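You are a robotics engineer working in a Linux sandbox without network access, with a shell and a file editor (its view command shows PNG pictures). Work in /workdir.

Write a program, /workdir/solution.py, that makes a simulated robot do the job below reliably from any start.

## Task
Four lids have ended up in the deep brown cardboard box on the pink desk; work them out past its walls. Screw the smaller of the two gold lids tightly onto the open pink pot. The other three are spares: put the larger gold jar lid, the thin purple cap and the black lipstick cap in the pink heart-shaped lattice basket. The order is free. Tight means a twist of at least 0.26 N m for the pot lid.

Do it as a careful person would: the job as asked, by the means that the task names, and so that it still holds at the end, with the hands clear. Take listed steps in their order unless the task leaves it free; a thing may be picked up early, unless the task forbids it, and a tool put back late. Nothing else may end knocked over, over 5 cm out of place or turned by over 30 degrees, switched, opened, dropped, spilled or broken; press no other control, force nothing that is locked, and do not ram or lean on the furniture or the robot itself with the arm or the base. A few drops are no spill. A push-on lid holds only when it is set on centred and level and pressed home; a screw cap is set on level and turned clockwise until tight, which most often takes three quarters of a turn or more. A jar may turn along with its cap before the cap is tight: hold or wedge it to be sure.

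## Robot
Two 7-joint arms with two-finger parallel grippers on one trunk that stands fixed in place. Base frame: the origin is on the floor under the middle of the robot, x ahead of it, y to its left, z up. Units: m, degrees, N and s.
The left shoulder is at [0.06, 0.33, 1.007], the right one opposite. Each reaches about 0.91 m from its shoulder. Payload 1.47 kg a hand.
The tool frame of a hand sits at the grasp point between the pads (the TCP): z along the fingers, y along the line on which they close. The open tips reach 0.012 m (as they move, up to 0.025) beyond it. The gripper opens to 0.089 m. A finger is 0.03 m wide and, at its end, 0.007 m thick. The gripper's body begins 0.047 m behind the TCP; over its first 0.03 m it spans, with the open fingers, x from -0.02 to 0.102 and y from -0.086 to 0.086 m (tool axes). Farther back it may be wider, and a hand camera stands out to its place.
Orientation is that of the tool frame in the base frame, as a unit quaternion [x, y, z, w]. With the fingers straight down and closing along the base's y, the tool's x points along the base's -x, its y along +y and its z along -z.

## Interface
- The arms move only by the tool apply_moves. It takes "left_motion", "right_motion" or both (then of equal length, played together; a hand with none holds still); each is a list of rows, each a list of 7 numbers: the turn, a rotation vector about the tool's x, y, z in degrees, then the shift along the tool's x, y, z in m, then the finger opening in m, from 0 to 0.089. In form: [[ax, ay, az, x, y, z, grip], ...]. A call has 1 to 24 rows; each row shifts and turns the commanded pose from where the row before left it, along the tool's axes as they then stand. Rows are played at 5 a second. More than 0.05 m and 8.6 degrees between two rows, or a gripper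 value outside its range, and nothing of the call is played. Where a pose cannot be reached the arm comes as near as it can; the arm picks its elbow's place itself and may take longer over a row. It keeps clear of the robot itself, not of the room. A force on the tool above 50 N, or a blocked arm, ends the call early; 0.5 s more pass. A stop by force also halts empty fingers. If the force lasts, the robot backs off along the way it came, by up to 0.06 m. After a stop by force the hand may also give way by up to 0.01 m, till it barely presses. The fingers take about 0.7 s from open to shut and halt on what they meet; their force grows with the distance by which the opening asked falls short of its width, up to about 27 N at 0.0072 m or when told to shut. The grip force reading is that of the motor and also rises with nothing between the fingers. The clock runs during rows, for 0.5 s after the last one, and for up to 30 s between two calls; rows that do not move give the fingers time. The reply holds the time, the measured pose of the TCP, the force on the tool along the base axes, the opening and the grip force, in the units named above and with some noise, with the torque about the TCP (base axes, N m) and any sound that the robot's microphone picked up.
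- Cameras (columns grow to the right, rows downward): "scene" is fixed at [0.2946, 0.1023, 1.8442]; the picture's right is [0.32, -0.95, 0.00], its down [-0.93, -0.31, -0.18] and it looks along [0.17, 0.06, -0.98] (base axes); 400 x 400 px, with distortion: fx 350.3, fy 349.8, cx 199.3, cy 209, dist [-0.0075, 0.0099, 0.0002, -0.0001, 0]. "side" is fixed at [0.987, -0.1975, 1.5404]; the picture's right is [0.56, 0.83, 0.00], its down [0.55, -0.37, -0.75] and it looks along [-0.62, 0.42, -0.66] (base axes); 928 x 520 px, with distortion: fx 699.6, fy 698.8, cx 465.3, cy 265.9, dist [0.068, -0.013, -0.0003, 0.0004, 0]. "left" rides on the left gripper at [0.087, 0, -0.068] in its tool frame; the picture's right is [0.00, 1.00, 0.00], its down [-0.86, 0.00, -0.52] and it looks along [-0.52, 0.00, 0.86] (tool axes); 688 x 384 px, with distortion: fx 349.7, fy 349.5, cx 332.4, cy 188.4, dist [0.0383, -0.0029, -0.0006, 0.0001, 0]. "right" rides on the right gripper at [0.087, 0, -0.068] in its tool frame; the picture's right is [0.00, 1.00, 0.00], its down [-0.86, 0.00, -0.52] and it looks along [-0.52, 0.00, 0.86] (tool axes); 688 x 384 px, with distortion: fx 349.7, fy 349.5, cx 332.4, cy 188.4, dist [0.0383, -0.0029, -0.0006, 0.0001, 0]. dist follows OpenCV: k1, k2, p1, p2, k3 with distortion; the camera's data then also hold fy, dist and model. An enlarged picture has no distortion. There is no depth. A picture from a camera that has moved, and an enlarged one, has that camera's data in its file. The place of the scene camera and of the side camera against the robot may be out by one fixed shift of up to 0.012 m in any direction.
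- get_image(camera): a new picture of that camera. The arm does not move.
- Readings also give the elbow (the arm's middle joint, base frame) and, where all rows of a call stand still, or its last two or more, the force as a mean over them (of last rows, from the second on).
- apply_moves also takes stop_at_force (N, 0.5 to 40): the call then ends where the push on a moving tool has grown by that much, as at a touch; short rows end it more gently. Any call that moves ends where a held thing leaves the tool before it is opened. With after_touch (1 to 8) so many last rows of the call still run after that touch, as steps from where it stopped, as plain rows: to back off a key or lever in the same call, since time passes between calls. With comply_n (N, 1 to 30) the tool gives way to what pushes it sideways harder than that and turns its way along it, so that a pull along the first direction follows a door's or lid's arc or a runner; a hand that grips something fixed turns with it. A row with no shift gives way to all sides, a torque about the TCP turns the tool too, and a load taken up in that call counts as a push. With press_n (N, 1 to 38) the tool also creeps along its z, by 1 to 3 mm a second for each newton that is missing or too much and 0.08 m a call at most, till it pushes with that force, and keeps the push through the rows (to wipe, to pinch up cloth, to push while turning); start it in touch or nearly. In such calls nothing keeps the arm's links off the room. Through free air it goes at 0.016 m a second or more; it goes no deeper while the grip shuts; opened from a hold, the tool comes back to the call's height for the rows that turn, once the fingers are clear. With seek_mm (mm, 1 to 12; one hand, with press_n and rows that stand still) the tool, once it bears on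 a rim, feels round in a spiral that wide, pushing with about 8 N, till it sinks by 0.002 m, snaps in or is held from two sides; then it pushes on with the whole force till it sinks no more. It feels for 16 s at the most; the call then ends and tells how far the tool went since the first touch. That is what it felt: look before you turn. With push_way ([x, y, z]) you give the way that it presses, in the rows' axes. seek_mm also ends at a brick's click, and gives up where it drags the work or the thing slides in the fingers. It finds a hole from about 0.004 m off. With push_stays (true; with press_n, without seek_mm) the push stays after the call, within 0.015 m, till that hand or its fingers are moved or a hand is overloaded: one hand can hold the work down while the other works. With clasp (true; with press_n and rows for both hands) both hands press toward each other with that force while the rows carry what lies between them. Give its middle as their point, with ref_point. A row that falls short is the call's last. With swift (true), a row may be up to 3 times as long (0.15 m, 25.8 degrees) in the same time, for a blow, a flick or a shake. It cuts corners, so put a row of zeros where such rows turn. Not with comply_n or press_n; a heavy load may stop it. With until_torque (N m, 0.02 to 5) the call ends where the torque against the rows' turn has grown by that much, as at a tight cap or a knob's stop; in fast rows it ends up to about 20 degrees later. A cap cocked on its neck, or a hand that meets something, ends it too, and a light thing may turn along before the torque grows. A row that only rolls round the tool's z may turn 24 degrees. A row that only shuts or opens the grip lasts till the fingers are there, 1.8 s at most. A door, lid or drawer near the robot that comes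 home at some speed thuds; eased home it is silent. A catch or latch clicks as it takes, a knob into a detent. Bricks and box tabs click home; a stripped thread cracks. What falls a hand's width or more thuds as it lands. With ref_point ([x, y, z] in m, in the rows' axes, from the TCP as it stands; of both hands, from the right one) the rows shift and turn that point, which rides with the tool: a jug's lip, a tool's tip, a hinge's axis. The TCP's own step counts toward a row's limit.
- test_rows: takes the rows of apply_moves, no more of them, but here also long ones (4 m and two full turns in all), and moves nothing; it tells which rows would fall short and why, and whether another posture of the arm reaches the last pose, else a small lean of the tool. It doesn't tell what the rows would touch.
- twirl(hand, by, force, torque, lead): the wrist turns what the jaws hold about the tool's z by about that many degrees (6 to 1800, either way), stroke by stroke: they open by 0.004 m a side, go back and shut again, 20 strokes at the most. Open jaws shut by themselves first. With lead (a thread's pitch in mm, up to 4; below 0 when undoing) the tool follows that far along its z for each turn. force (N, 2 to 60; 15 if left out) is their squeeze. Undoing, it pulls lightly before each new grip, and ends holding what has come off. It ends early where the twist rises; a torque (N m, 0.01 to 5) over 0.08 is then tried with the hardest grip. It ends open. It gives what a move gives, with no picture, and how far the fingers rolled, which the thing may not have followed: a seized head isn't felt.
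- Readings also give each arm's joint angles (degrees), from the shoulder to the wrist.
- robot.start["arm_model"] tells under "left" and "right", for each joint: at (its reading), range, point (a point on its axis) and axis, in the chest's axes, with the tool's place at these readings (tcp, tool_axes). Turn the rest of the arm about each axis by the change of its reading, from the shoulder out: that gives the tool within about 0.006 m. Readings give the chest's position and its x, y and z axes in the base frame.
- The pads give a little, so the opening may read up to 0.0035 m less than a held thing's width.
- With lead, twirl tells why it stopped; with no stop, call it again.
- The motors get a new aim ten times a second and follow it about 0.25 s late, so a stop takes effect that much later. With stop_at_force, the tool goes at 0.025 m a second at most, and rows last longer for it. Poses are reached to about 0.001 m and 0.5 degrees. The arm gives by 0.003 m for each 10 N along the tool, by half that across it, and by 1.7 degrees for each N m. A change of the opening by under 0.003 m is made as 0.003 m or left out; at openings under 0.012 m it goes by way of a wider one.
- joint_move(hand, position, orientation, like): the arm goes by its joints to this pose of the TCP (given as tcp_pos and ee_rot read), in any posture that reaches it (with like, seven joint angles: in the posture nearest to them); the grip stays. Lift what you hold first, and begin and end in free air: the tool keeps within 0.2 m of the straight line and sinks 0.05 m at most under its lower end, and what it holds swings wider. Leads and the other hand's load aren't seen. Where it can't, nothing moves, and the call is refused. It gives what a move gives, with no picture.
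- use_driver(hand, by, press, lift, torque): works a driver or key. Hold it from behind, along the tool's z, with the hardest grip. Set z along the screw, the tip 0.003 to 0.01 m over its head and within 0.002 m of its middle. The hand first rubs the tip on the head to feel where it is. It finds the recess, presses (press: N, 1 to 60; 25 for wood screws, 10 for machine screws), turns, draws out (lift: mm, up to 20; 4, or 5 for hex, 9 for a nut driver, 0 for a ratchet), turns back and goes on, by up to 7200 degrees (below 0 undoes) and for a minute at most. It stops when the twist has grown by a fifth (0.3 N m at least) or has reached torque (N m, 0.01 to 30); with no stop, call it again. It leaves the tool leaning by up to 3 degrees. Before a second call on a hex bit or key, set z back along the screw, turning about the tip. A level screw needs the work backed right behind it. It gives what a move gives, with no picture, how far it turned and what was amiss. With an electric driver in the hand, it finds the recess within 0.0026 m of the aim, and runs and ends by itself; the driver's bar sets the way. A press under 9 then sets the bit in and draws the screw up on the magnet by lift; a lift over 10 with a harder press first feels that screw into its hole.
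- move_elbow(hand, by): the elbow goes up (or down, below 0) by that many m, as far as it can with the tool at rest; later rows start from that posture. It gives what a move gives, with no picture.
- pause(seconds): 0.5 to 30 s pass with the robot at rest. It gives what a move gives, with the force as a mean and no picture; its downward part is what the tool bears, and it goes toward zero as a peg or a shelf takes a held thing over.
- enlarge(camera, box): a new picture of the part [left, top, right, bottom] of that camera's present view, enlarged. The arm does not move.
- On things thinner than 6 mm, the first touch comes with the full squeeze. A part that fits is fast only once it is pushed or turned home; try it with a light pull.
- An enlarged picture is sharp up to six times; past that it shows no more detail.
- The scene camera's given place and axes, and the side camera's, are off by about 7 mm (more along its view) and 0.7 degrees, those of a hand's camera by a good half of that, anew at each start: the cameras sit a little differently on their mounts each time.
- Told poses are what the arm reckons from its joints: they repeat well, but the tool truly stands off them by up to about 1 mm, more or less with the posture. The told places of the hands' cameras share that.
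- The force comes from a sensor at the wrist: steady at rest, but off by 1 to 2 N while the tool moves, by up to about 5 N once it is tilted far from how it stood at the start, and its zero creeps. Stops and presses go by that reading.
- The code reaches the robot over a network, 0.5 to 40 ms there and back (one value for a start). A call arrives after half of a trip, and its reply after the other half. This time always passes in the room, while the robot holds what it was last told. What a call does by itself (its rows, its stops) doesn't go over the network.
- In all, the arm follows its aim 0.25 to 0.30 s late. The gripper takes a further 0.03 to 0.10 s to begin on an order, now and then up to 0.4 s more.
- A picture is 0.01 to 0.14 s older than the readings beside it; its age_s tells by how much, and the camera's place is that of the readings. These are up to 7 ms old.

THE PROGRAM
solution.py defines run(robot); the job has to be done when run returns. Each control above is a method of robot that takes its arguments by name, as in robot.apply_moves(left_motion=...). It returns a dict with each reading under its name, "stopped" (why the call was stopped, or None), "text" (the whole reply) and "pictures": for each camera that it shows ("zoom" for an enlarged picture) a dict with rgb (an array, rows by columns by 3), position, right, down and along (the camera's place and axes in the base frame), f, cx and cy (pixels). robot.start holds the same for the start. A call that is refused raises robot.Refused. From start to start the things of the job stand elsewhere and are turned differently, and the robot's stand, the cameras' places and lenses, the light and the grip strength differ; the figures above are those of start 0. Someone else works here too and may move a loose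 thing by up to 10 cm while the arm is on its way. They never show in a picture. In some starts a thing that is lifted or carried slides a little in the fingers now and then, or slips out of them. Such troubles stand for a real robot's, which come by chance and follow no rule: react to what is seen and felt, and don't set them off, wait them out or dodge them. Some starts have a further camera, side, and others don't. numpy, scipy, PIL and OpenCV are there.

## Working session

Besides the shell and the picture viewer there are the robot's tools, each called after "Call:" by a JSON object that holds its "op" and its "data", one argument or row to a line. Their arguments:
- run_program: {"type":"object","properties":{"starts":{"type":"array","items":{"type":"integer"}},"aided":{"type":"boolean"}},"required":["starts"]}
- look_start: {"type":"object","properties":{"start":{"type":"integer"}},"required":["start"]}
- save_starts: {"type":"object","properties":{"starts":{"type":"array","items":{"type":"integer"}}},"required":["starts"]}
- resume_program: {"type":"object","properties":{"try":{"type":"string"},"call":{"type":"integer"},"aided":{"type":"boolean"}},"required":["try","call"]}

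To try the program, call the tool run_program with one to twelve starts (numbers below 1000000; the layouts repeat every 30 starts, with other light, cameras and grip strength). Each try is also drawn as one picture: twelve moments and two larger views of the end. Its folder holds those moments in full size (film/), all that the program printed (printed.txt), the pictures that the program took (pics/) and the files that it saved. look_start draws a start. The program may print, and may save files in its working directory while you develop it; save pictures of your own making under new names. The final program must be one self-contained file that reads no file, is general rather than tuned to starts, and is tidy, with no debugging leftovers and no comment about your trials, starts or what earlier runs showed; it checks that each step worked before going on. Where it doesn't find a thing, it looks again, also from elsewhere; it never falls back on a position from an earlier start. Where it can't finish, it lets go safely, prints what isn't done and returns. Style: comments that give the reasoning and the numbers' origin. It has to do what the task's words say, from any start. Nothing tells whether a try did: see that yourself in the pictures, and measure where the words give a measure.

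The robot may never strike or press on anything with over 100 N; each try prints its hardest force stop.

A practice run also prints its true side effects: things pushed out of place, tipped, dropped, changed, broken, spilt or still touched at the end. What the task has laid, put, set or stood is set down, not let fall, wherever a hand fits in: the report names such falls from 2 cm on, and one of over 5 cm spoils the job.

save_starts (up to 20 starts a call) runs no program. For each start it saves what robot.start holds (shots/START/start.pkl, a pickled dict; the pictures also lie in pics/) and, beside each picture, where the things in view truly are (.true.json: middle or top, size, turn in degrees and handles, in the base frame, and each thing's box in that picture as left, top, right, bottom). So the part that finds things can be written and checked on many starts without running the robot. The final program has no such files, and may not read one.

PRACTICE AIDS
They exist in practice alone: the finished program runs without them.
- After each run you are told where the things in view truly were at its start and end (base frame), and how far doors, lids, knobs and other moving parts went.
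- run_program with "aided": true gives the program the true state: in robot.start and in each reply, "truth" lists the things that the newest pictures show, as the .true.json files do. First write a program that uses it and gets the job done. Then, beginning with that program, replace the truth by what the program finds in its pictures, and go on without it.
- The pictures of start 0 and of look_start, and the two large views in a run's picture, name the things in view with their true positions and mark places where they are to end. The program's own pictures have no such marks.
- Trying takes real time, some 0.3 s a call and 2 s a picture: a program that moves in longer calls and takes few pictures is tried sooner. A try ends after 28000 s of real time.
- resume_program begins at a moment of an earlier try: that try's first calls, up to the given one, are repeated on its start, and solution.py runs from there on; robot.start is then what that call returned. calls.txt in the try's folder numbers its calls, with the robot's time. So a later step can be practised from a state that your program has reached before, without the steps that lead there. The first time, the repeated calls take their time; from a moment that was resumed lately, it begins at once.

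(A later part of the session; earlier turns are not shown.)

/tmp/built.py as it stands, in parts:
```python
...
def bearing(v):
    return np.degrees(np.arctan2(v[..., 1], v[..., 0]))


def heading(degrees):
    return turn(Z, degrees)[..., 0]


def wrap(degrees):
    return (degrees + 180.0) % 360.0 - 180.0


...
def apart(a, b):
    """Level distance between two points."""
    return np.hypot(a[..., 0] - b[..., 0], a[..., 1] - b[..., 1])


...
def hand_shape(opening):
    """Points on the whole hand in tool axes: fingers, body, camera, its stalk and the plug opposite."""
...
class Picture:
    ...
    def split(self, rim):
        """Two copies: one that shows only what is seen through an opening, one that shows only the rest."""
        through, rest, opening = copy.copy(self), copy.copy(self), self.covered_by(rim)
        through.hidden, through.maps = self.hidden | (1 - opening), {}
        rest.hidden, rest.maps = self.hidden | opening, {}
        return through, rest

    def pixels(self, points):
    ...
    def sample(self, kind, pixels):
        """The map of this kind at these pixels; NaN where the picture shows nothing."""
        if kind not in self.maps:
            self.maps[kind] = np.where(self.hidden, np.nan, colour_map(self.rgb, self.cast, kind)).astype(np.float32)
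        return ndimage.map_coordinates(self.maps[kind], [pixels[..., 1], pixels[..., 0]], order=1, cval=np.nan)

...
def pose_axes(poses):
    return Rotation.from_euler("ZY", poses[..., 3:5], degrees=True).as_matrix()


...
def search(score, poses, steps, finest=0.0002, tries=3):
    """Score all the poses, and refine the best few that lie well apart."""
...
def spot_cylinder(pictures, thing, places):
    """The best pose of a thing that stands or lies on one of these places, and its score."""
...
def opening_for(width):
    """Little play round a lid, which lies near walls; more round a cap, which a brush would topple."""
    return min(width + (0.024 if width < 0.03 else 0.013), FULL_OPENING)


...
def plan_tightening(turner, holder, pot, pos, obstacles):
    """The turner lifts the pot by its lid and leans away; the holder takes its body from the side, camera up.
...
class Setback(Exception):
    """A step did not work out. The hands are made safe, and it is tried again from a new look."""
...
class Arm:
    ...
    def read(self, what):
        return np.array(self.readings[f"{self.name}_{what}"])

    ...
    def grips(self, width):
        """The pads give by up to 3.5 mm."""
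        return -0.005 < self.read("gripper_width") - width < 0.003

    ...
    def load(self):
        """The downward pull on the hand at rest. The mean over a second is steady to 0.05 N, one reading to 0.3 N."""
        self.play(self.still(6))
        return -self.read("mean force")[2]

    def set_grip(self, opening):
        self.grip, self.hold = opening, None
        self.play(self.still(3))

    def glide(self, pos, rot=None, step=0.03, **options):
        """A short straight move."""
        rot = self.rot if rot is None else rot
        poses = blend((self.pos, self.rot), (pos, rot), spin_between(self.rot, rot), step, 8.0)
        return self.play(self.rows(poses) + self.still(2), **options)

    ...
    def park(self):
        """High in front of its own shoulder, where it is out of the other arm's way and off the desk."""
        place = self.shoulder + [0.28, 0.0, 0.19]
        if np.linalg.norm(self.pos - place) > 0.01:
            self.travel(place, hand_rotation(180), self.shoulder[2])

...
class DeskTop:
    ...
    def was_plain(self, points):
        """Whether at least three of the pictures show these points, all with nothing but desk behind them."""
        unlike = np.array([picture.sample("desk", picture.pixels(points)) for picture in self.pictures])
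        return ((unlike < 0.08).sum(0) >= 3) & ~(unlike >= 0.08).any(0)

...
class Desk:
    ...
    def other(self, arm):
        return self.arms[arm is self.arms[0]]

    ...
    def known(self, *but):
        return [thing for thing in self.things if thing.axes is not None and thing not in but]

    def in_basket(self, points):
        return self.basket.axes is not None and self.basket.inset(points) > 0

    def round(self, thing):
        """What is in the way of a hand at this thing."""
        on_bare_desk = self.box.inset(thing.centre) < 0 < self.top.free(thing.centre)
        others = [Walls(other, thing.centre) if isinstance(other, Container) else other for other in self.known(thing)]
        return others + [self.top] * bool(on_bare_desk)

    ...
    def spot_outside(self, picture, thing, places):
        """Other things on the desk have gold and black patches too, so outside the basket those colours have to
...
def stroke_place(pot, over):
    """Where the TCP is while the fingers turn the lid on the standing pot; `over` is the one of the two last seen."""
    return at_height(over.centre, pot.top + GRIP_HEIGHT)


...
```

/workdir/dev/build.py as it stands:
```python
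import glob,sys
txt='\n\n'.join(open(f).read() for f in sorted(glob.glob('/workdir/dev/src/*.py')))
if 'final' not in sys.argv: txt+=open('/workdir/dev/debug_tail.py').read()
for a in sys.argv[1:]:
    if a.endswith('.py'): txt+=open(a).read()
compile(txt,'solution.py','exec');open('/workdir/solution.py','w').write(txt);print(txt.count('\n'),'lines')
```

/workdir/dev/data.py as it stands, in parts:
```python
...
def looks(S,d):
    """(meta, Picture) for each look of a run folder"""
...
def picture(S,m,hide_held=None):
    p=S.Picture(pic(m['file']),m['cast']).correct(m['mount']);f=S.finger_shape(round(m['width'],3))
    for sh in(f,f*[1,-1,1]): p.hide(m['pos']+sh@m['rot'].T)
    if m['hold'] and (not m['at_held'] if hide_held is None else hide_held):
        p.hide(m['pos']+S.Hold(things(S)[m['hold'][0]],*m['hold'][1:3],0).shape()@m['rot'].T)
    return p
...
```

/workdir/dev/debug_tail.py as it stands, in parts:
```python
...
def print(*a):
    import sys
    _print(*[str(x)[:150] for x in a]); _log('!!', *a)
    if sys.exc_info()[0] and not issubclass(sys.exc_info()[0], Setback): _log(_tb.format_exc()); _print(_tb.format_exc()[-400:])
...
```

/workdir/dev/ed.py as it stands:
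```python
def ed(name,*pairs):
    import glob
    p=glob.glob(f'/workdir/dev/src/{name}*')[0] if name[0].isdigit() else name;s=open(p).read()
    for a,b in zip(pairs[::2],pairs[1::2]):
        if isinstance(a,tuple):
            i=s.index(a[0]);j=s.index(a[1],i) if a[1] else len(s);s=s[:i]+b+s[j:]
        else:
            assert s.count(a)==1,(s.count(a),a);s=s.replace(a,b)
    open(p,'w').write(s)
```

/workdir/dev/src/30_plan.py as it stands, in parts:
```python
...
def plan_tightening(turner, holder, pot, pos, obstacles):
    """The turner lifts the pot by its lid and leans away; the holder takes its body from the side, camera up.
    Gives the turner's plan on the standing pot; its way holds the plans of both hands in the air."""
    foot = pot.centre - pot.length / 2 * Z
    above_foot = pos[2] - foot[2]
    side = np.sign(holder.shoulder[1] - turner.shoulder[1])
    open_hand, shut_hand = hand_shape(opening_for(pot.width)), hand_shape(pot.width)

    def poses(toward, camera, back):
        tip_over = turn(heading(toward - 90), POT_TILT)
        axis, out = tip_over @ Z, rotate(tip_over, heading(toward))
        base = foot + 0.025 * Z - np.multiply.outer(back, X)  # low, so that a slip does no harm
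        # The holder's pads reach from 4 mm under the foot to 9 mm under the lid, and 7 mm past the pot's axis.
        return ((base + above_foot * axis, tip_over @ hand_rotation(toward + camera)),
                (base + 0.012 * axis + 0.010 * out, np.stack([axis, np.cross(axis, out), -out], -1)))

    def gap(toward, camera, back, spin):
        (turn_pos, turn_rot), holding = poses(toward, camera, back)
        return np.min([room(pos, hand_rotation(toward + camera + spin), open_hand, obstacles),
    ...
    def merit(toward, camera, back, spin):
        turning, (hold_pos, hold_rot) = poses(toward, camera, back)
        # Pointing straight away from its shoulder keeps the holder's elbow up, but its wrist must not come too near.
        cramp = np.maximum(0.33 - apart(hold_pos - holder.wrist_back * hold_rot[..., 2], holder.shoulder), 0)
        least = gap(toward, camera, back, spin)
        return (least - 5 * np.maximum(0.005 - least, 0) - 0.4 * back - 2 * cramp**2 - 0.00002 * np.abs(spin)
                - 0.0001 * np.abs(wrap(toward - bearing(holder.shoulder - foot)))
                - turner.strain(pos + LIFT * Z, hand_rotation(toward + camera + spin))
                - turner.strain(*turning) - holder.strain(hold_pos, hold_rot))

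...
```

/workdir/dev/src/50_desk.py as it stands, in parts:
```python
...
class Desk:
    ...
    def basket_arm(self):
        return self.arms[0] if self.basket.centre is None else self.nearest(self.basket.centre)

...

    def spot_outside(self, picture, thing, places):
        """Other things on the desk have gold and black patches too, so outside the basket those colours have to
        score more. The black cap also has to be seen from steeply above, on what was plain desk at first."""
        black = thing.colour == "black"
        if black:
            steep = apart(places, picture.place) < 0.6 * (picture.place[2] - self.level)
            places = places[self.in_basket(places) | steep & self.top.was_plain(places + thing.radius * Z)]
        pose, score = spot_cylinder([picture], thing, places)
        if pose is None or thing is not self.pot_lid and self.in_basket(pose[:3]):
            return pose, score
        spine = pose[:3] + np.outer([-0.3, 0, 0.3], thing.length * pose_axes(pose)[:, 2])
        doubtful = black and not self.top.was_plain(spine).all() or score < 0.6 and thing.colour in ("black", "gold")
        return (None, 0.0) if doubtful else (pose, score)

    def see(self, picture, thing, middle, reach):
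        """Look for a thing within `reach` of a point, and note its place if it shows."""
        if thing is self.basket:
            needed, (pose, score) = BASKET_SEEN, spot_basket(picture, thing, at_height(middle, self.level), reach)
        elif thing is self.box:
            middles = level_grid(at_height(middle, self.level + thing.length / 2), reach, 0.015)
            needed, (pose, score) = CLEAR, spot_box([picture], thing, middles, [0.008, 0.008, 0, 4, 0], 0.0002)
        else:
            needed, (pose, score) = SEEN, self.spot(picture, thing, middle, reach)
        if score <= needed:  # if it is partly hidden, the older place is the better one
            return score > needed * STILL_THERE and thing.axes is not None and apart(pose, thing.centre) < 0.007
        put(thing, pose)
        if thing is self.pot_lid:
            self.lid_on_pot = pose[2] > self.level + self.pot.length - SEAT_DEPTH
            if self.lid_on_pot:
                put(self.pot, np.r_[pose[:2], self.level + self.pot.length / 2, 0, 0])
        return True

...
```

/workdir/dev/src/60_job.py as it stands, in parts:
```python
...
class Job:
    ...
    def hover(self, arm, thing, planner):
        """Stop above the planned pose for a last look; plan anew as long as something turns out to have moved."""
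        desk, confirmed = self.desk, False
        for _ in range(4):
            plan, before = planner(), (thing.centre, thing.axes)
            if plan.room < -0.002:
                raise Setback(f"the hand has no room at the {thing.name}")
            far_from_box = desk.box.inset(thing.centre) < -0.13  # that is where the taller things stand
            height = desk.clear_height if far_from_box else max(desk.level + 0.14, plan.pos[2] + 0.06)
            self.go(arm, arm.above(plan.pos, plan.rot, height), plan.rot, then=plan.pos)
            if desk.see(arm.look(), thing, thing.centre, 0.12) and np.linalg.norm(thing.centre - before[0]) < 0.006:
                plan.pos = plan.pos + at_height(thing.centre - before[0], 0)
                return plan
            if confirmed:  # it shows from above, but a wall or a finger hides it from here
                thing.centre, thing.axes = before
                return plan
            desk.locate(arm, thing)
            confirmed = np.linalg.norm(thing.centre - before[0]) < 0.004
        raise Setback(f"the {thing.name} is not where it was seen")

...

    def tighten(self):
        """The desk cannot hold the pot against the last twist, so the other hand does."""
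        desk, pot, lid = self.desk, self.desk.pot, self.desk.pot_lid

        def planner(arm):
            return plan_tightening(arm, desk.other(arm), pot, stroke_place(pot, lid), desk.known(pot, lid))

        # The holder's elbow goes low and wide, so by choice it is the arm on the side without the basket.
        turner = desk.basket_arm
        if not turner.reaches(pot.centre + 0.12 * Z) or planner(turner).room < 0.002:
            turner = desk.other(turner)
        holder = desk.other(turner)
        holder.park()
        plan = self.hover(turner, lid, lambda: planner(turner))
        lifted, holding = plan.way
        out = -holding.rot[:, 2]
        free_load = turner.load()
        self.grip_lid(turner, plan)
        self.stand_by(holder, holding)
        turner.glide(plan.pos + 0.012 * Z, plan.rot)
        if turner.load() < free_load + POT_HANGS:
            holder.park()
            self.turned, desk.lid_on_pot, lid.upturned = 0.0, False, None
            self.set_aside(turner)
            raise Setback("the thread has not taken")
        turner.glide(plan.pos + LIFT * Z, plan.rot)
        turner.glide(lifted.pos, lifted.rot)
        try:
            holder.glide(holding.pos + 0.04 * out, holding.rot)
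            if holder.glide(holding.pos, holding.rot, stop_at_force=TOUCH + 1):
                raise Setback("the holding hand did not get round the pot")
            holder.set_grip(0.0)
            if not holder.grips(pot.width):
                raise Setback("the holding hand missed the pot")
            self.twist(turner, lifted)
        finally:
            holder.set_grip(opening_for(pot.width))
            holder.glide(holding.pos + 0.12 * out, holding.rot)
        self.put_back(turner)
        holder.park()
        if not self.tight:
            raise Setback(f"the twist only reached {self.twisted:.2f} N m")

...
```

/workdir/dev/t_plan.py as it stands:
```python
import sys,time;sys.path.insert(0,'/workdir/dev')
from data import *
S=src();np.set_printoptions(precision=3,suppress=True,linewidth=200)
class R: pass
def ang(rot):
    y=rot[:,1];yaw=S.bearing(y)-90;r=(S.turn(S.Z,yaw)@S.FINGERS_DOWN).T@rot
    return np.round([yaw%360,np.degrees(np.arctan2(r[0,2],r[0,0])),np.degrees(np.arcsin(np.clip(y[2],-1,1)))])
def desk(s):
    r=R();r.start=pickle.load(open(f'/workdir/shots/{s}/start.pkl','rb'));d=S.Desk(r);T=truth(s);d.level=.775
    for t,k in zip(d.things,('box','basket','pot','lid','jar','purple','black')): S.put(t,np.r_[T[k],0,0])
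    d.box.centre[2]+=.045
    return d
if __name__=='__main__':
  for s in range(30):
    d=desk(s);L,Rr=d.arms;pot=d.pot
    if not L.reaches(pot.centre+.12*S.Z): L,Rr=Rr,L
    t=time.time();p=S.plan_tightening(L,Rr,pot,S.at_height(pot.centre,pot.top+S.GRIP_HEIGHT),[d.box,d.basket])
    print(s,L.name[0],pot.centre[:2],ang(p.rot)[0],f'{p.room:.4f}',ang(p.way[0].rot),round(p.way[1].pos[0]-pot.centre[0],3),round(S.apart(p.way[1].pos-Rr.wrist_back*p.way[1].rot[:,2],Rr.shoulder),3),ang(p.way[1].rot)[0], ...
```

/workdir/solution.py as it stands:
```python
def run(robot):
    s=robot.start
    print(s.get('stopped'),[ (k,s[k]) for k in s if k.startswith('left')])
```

View /workdir/dev/m.png

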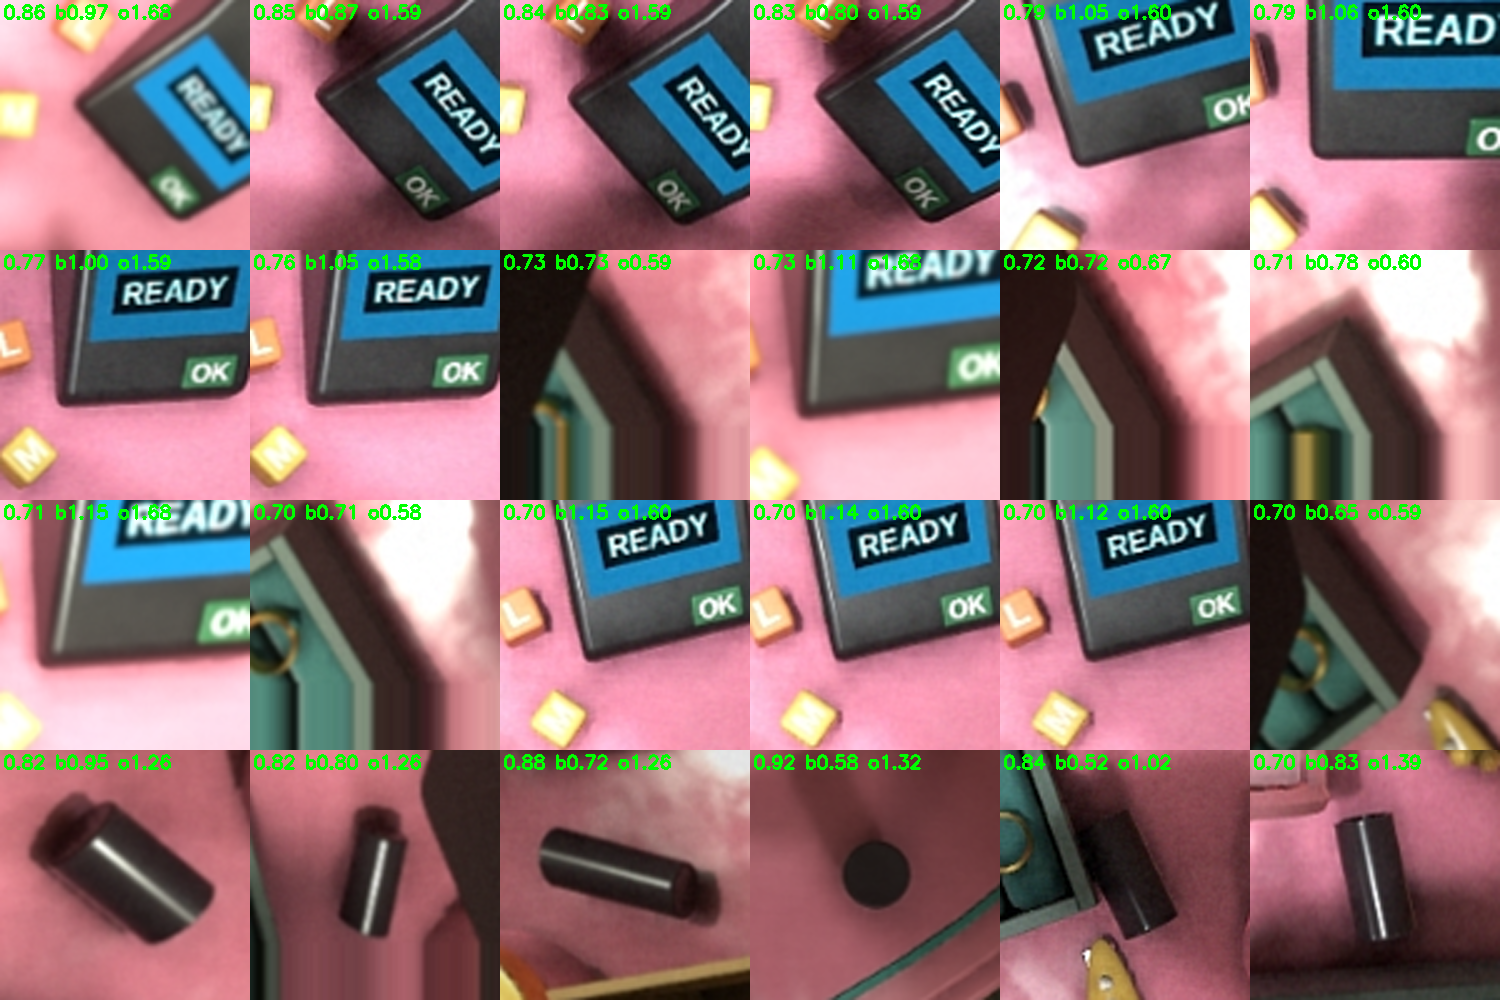

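```bash
cd /workdir; cat > /tmp/v.py <<'E'
import sys;sys.path.insert(0,'/workdir/dev')
from t_plan import *
R=[r for r in pickle.load(open('/tmp/decoy3.pkl','rb')) if r[1]];C=[c for o,_ in R for c in o if c['score']>=.55]
LL={}
for c in C:
    dd=glob.glob('/workdir/runs/*'+c['run'].lstrip('/'))[0]
    if dd not in LL: LL[dd]=looks(S,dd)
    m=next(m for m in LL[dd] if m['n']==c['n']);p=picture(S,m)
    c['ring']=[(p.sample('desk',p.pixels(c['pose'][:3]+r*S.heading(np.arange(0,360,15))))<.08).mean() for r in(.028,.032)]
np.set_printoptions(precision=2,suppress=True)
print('true',np.array([c['ring'] for c in C if c['err']<15]).T)
F=sorted([c for c in C if c['err']>=15],key=lambda c:-c['ring'][0])
for c in F[:8]: print(c['run'],c['n'],round(c['score'],2),c['rel'],np.array(c['ring']))
E
python3 /tmp/v.py
```

```text
true [[1.   0.71 1.   0.67 0.96 1.   0.96 0.83 0.71 1.   0.25 0.62 0.67 1.   1.   0.83 0.88 1.  ]
 [1.   0.71 0.88 0.54 1.   1.   1.   0.75 0.71 0.83 0.38 0.71 0.67 0.96 1.   0.83 0.96 1.  ]]
/025_start7 415 0.56 [ 0.23  0.35 -0.03] [1. 1.]
028_start47 119 0.57 [-0.13  0.1  -0.03] [0.83 0.67]
/026_start7 197 0.59 [-0.03  0.22 -0.03] [0.75 0.71]
/025_start7 228 0.64 [-0.    0.26 -0.03] [0.75 0.75]
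/025_start7 237 0.62 [-0.03  0.21 -0.03] [0.75 0.71]
/025_start7 628 0.59 [ 0.23  0.35 -0.03] [0.75 0.79]
031_start65 369 0.62 [-0.02  0.23 -0.03] [0.71 0.71]
/026_start7 191 0.65 [-0.03  0.22 -0.03] [0.71 0.75]
```

```bash
cd /workdir; python3 - <<'E'
import sys;sys.path.insert(0,'dev')
from ed import ed
ed('50',"self.arms[0] if self.basket.centre is None else","self.arms[0] if self.basket.axes is None else",
('    def spot_outside','    def see('),'''    def spot_outside(self, picture, thing, places):
        """Other things on the desk have gold and black patches too, so outside the basket those colours have to
        score more. The black cap also has to be seen from steeply above, and to be no part of something else:
        desk shows all round it, or showed at first where it is now."""
        def on_its_own(spines):
            ring = spines.mean(1, keepdims=True) + (thing.length / 2 + 0.007) * heading(np.arange(0, 360, 15))
            ringed = (picture.sample("desk", picture.pixels(ring)) < 0.08).mean(1) > 0.85
            return ringed | self.top.was_plain(spines).all(1)

        black = thing.colour == "black"
        if black:
            steep = apart(places, picture.place) < 0.6 * (picture.place[2] - self.level)
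            places = places[self.in_basket(places) | steep & on_its_own(places[:, None] + thing.radius * Z)]
        pose, score = spot_cylinder([picture], thing, places)
        if pose is None or thing is not self.pot_lid and self.in_basket(pose[:3]):
            return pose, score
        spine = pose[:3] + np.outer([-0.3, 0, 0.3], thing.length * pose_axes(pose)[:, 2])
        doubtful = black and not on_its_own(spine[None])[0] or score < 0.6 and thing.colour in ("black", "gold")
        return (None, 0.0) if doubtful else (pose, score)

''')
ed('60',"""        desk, confirmed = self.desk, False
""","""        desk, confirmed = self.desk, False
        desk.other(arm).park()
""","""        holder = desk.other(turner)
        holder.park()
""","""        holder = desk.other(turner)
""",
"""            holder.glide(holding.pos + 0.04 * out, holding.rot)
            if holder.glide(holding.pos, holding.rot, stop_at_force=TOUCH + 1):
                raise Setback("the holding hand did not get round the pot")
            holder.set_grip(0.0)
            if not holder.grips(pot.width):
                raise Setback("the holding hand missed the pot")
            self.twist""","""            self.hold_pot(holder, holding)
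            self.twist""",
"""    def tighten(self):
""","""    def hold_pot(self, holder, holding):
        holder.glide(holding.pos - 0.04 * holding.rot[:, 2], holding.rot)
        touched = holder.glide(holding.pos, holding.rot, stop_at_force=TOUCH + 1)
        if not touched and np.linalg.norm(holder.pos - holding.pos) < 0.004:
            holder.set_grip(0.0)
        if not holder.grips(self.desk.pot.width):
            holder.failed.append((holding.pos, holding.rot))
            raise Setback("the holding hand did not get round the pot")

    def tighten(self):
""","""        out = -holding.rot[:, 2]
""","","holder.glide(holding.pos + 0.12 * out, holding.rot)","holder.glide(holding.pos - 0.12 * holding.rot[:, 2], holding.rot)")
ed('30',"""    open_hand, shut_hand = hand_shape(opening_for(pot.width)), hand_shape(pot.width)

    def poses(toward, camera, back):""","""    open_hand, shut_hand = hand_shape(opening_for(pot.width)), hand_shape(pot.width)
    # Far out, the holder's hand is nearly in line with its forearm, and to point it aside winds up the wrist.
    aside_cost = 0.0001 + 0.006 * max(apart(foot, holder.shoulder) - 0.55, 0)

    def poses(toward, camera, back):""","- 0.0001 * np.abs(wrap(toward - bearing(holder.shoulder - foot)))","- aside_cost * np.abs(wrap(toward - bearing(holder.shoulder - foot)))")
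E
cat dev/t_plan.py | head -40; cat > /tmp/v.py <<'E'
import sys;sys.path.insert(0,'/workdir/dev')
from t_plan import *
np.set_printoptions(precision=3,suppress=True)
for s in (10,5,8,18,28,1,17,26,14,23,0,3,6):
    d=desk(s);pot,lid=d.pot,d.pot_lid
    for t in(d.jar_lid,*d.caps): t.axes=None
    S.put(lid,np.r_[pot.centre[:2],.817,0,0]);turner=d.arms[s==10];holder=d.other(turner)
    p=S.plan_tightening(turner,holder,pot,S.stroke_place(pot,lid),d.known(pot,lid));h=p.way[1]
    print(s,pot.centre,round(S.apart(pot.centre,holder.shoulder),2),'toward',round(S.bearing(-h.rot[:,2])),round(S.bearing(holder.shoulder-pot.centre)),h.pos,round(p.room,4))
E
OMP_NUM_THREADS=1 python3 /tmp/v.py
```

```text
import sys,time;sys.path.insert(0,'/workdir/dev')
from data import *
S=src();np.set_printoptions(precision=3,suppress=True,linewidth=200)
class R: pass
def ang(rot):
    y=rot[:,1];yaw=S.bearing(y)-90;r=(S.turn(S.Z,yaw)@S.FINGERS_DOWN).T@rot
    return np.round([yaw%360,np.degrees(np.arctan2(r[0,2],r[0,0])),np.degrees(np.arcsin(np.clip(y[2],-1,1)))])
def desk(s):
    r=R();r.start=pickle.load(open(f'/workdir/shots/{s}/start.pkl','rb'));d=S.Desk(r);T=truth(s);d.level=.775
    for t,k in zip(d.things,('box','basket','pot','lid','jar','purple','black')): S.put(t,np.r_[T[k],0,0])
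    d.box.centre[2]+=.045
    return d
if __name__=='__main__':
  for s in range(30):
    d=desk(s);L,Rr=d.arms;pot=d.pot
    if not L.reaches(pot.centre+.12*S.Z): L,Rr=Rr,L
    t=time.time();p=S.plan_tightening(L,Rr,pot,S.at_height(pot.centre,pot.top+S.GRIP_HEIGHT),[d.box,d.basket])
    print(s,L.name[0],pot.centre[:2],ang(p.rot)[0],f'{p.room:.4f}',ang(p.way[0].rot),round(p.way[1].pos[0]-pot.centre[0],3),round(S.apart(p.way[1].pos-Rr.wrist_back*p.way[1].rot[:,2],Rr.shoulder),3),ang(p.way[1].rot)[0],round(time.time()-t,1))
10 [ 0.552 -0.189  0.797] 0.72 toward 133 133 [ 0.526 -0.187  0.815] 0.012
5 [0.466 0.038 0.797] 0.55 toward -118 -138 [0.465 0.035 0.815] 0.012
8 [ 0.445 -0.074  0.797] 0.46 toward -107 -146 [ 0.444 -0.077  0.815] 0.012
18 [ 0.45  -0.039  0.797] 0.49 toward -111 -143 [ 0.449 -0.042  0.815] 0.012
28 [ 0.454 -0.12   0.797] 0.45 toward -106 -152 [ 0.453 -0.123  0.815] 0.012
1 [ 0.441 -0.032  0.797] 0.48 toward -109 -142 [ 0.44  -0.035  0.815] 0.012
17 [0.464 0.079 0.797] 0.57 toward -135 -135 [0.453 0.077 0.815] 0.012
26 [ 0.443 -0.088  0.797] 0.45 toward -106 -148 [ 0.442 -0.091  0.815] 0.012
14 [0.473 0.029 0.797] 0.55 toward -109 -139 [0.457 0.026 0.815] 0.012
23 [0.462 0.146 0.797] 0.62 toward -130 -130 [0.46  0.144 0.815] 0.012
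0 [ 0.397 -0.086  0.797] 0.42 toward -98 -144 [ 0.397 -0.089  0.815] 0.012
3 [0.367 0.03  0.797] 0.47 toward -109 -130 [0.357 0.027 0.815] 0.012
6 [ 0.413 -0.103  0.797] 0.42 toward -106 -147 [ 0.403 -0.106  0.815] 0.012
```

```bash
cd /workdir; cat > dev/holder.py <<'E'
import sys,glob,re
for d in sorted(sum([glob.glob(f'/workdir/runs/{int(a):03d}_*') for a in sys.argv[1:]],[])):
    try: L=open(d+'/log.txt').read().split('\n')
    except FileNotFoundError: continue
    for i,l in enumerate(L):
        if l.startswith('> stand_by'):
            h=l.split()[2][0];J=[]
            for m in L[i+1:]:
                if m.startswith(('> twist','!!')): break
                q=re.search(r' (apply|move_) (.) n.* p\[(.*?)\] a\[ *(\S+).* J7 (\S+) e\[(.*?)\]',m)
                if q and q[2]==h: J.append(q)
            print(d[-11:],h,[round(float(q[5])) for q in J[1:]],'yaw',J[-1][4],'p',J[-1][3],'e',J[-1][6])
E
python3 dev/holder.py 28 31
```

```text
028_start31 r [-112, -118, -143, -143, -155, -157, -157] yaw 251. p 0.4395, -0.0344, 0.8158 e  0.16 -0.27  1.28
028_start35 r [-76, -118, -153, -153, -1] yaw 180. p 0.3389, -0.3301, 1.1968 e -0.05 -0.32  1.28
028_start39 r [-114, -116, -138, -138, -158, -162, -162] yaw 256. p 0.3545, -0.0378, 0.8161 e  0.12 -0.29  1.29
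028_start41 r [-118, -118, -138, -140, -162, -168, -168] yaw 253. p 0.3516, 0.0331, 0.815 e  0.15 -0.28  1.29
028_start42 r [13, -79, -117, -142, -143, -155, -158, -158] yaw 256. p 0.405, -0.0414, 0.8152 e  0.15 -0.28  1.29
028_start44 r [-116, -116, -145, -145, -152, -152, -152] yaw 251. p 0.4567, 0.0251, 0.8158 e  0.16 -0.23  1.27
028_start47 r [-77, -120, -154, -154, -151, -150, -150] yaw 245. p 0.4621, 0.0773, 0.8155 e  0.14 -0.18  1.25
028_start49 r [-67, -4, 12, 3, 4, 5, 5] yaw 230. p 0.4399, 0.1298, 0.8157 e  0.19 -0.14  1.2 
028_start51 r [-131, -130, -149, -149, -154, -157, -157] yaw 268. p 0.3899, -0.1453, 0.8148 e  0.16 -0.34  1.29
028_start52 r [4, -85, -122, -125, -141, -144, -146, -147, -147] yaw 258. p 0.4066, -0.2416, 0.8159 e  0.11 -0.48  1.26
028_start53 r [-150, -149, -169, -169, -101, -99, -99] yaw 230. p 0.4599, 0.1447, 0.8154 e -0.04 -0.06  1.09
028_start59 r [-119, -119, -119, -162, -146, -140, -140] yaw 239. p 0.3527, 0.147, 0.8158 e  0.   -0.14  1.22
031_start61 r [-69, -116, -143, -143, -154, -154, -154] yaw 252. p 0.4394, -0.0361, 0.8154 e  0.16 -0.26  1.28
031_start65 r [-66, -118, -151, -151, -159, -159, -159] yaw 242. p 0.4651, 0.0357, 0.8163 e  0.17 -0.24  1.27
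031_start70 l [-119, -57, -57, -66] yaw 113. p 0.494, -0.0691, 0.8998 e 0.3  0.42 1.17
031_start70 l [10, -23, -8, -43, -41] yaw 129. p 0.4454, -0.0845, 0.8852 e 0.27 0.31 1.21
031_start70 l [-1, -1, 10, 10, 12, 13, 13] yaw 135. p 0.5509, -0.1814, 0.8151 e 0.22 0.12 1.15
```

```bash
cd /workdir; python3 dev/build.py; cat dev/sm.sh
```

```text
1895 lines
#!/bin/bash
# sm.sh RUN : summary of a run
for d in /workdir/runs/$1_start*; do echo "== $d"; grep -h "TWIST\|^!!\|^cpu\|sound\|heard\|DROP\|Traceback" $d/log.txt | sed -e 's/ p\[.*STOP/ STOP/' | cut -c1-170; done
```

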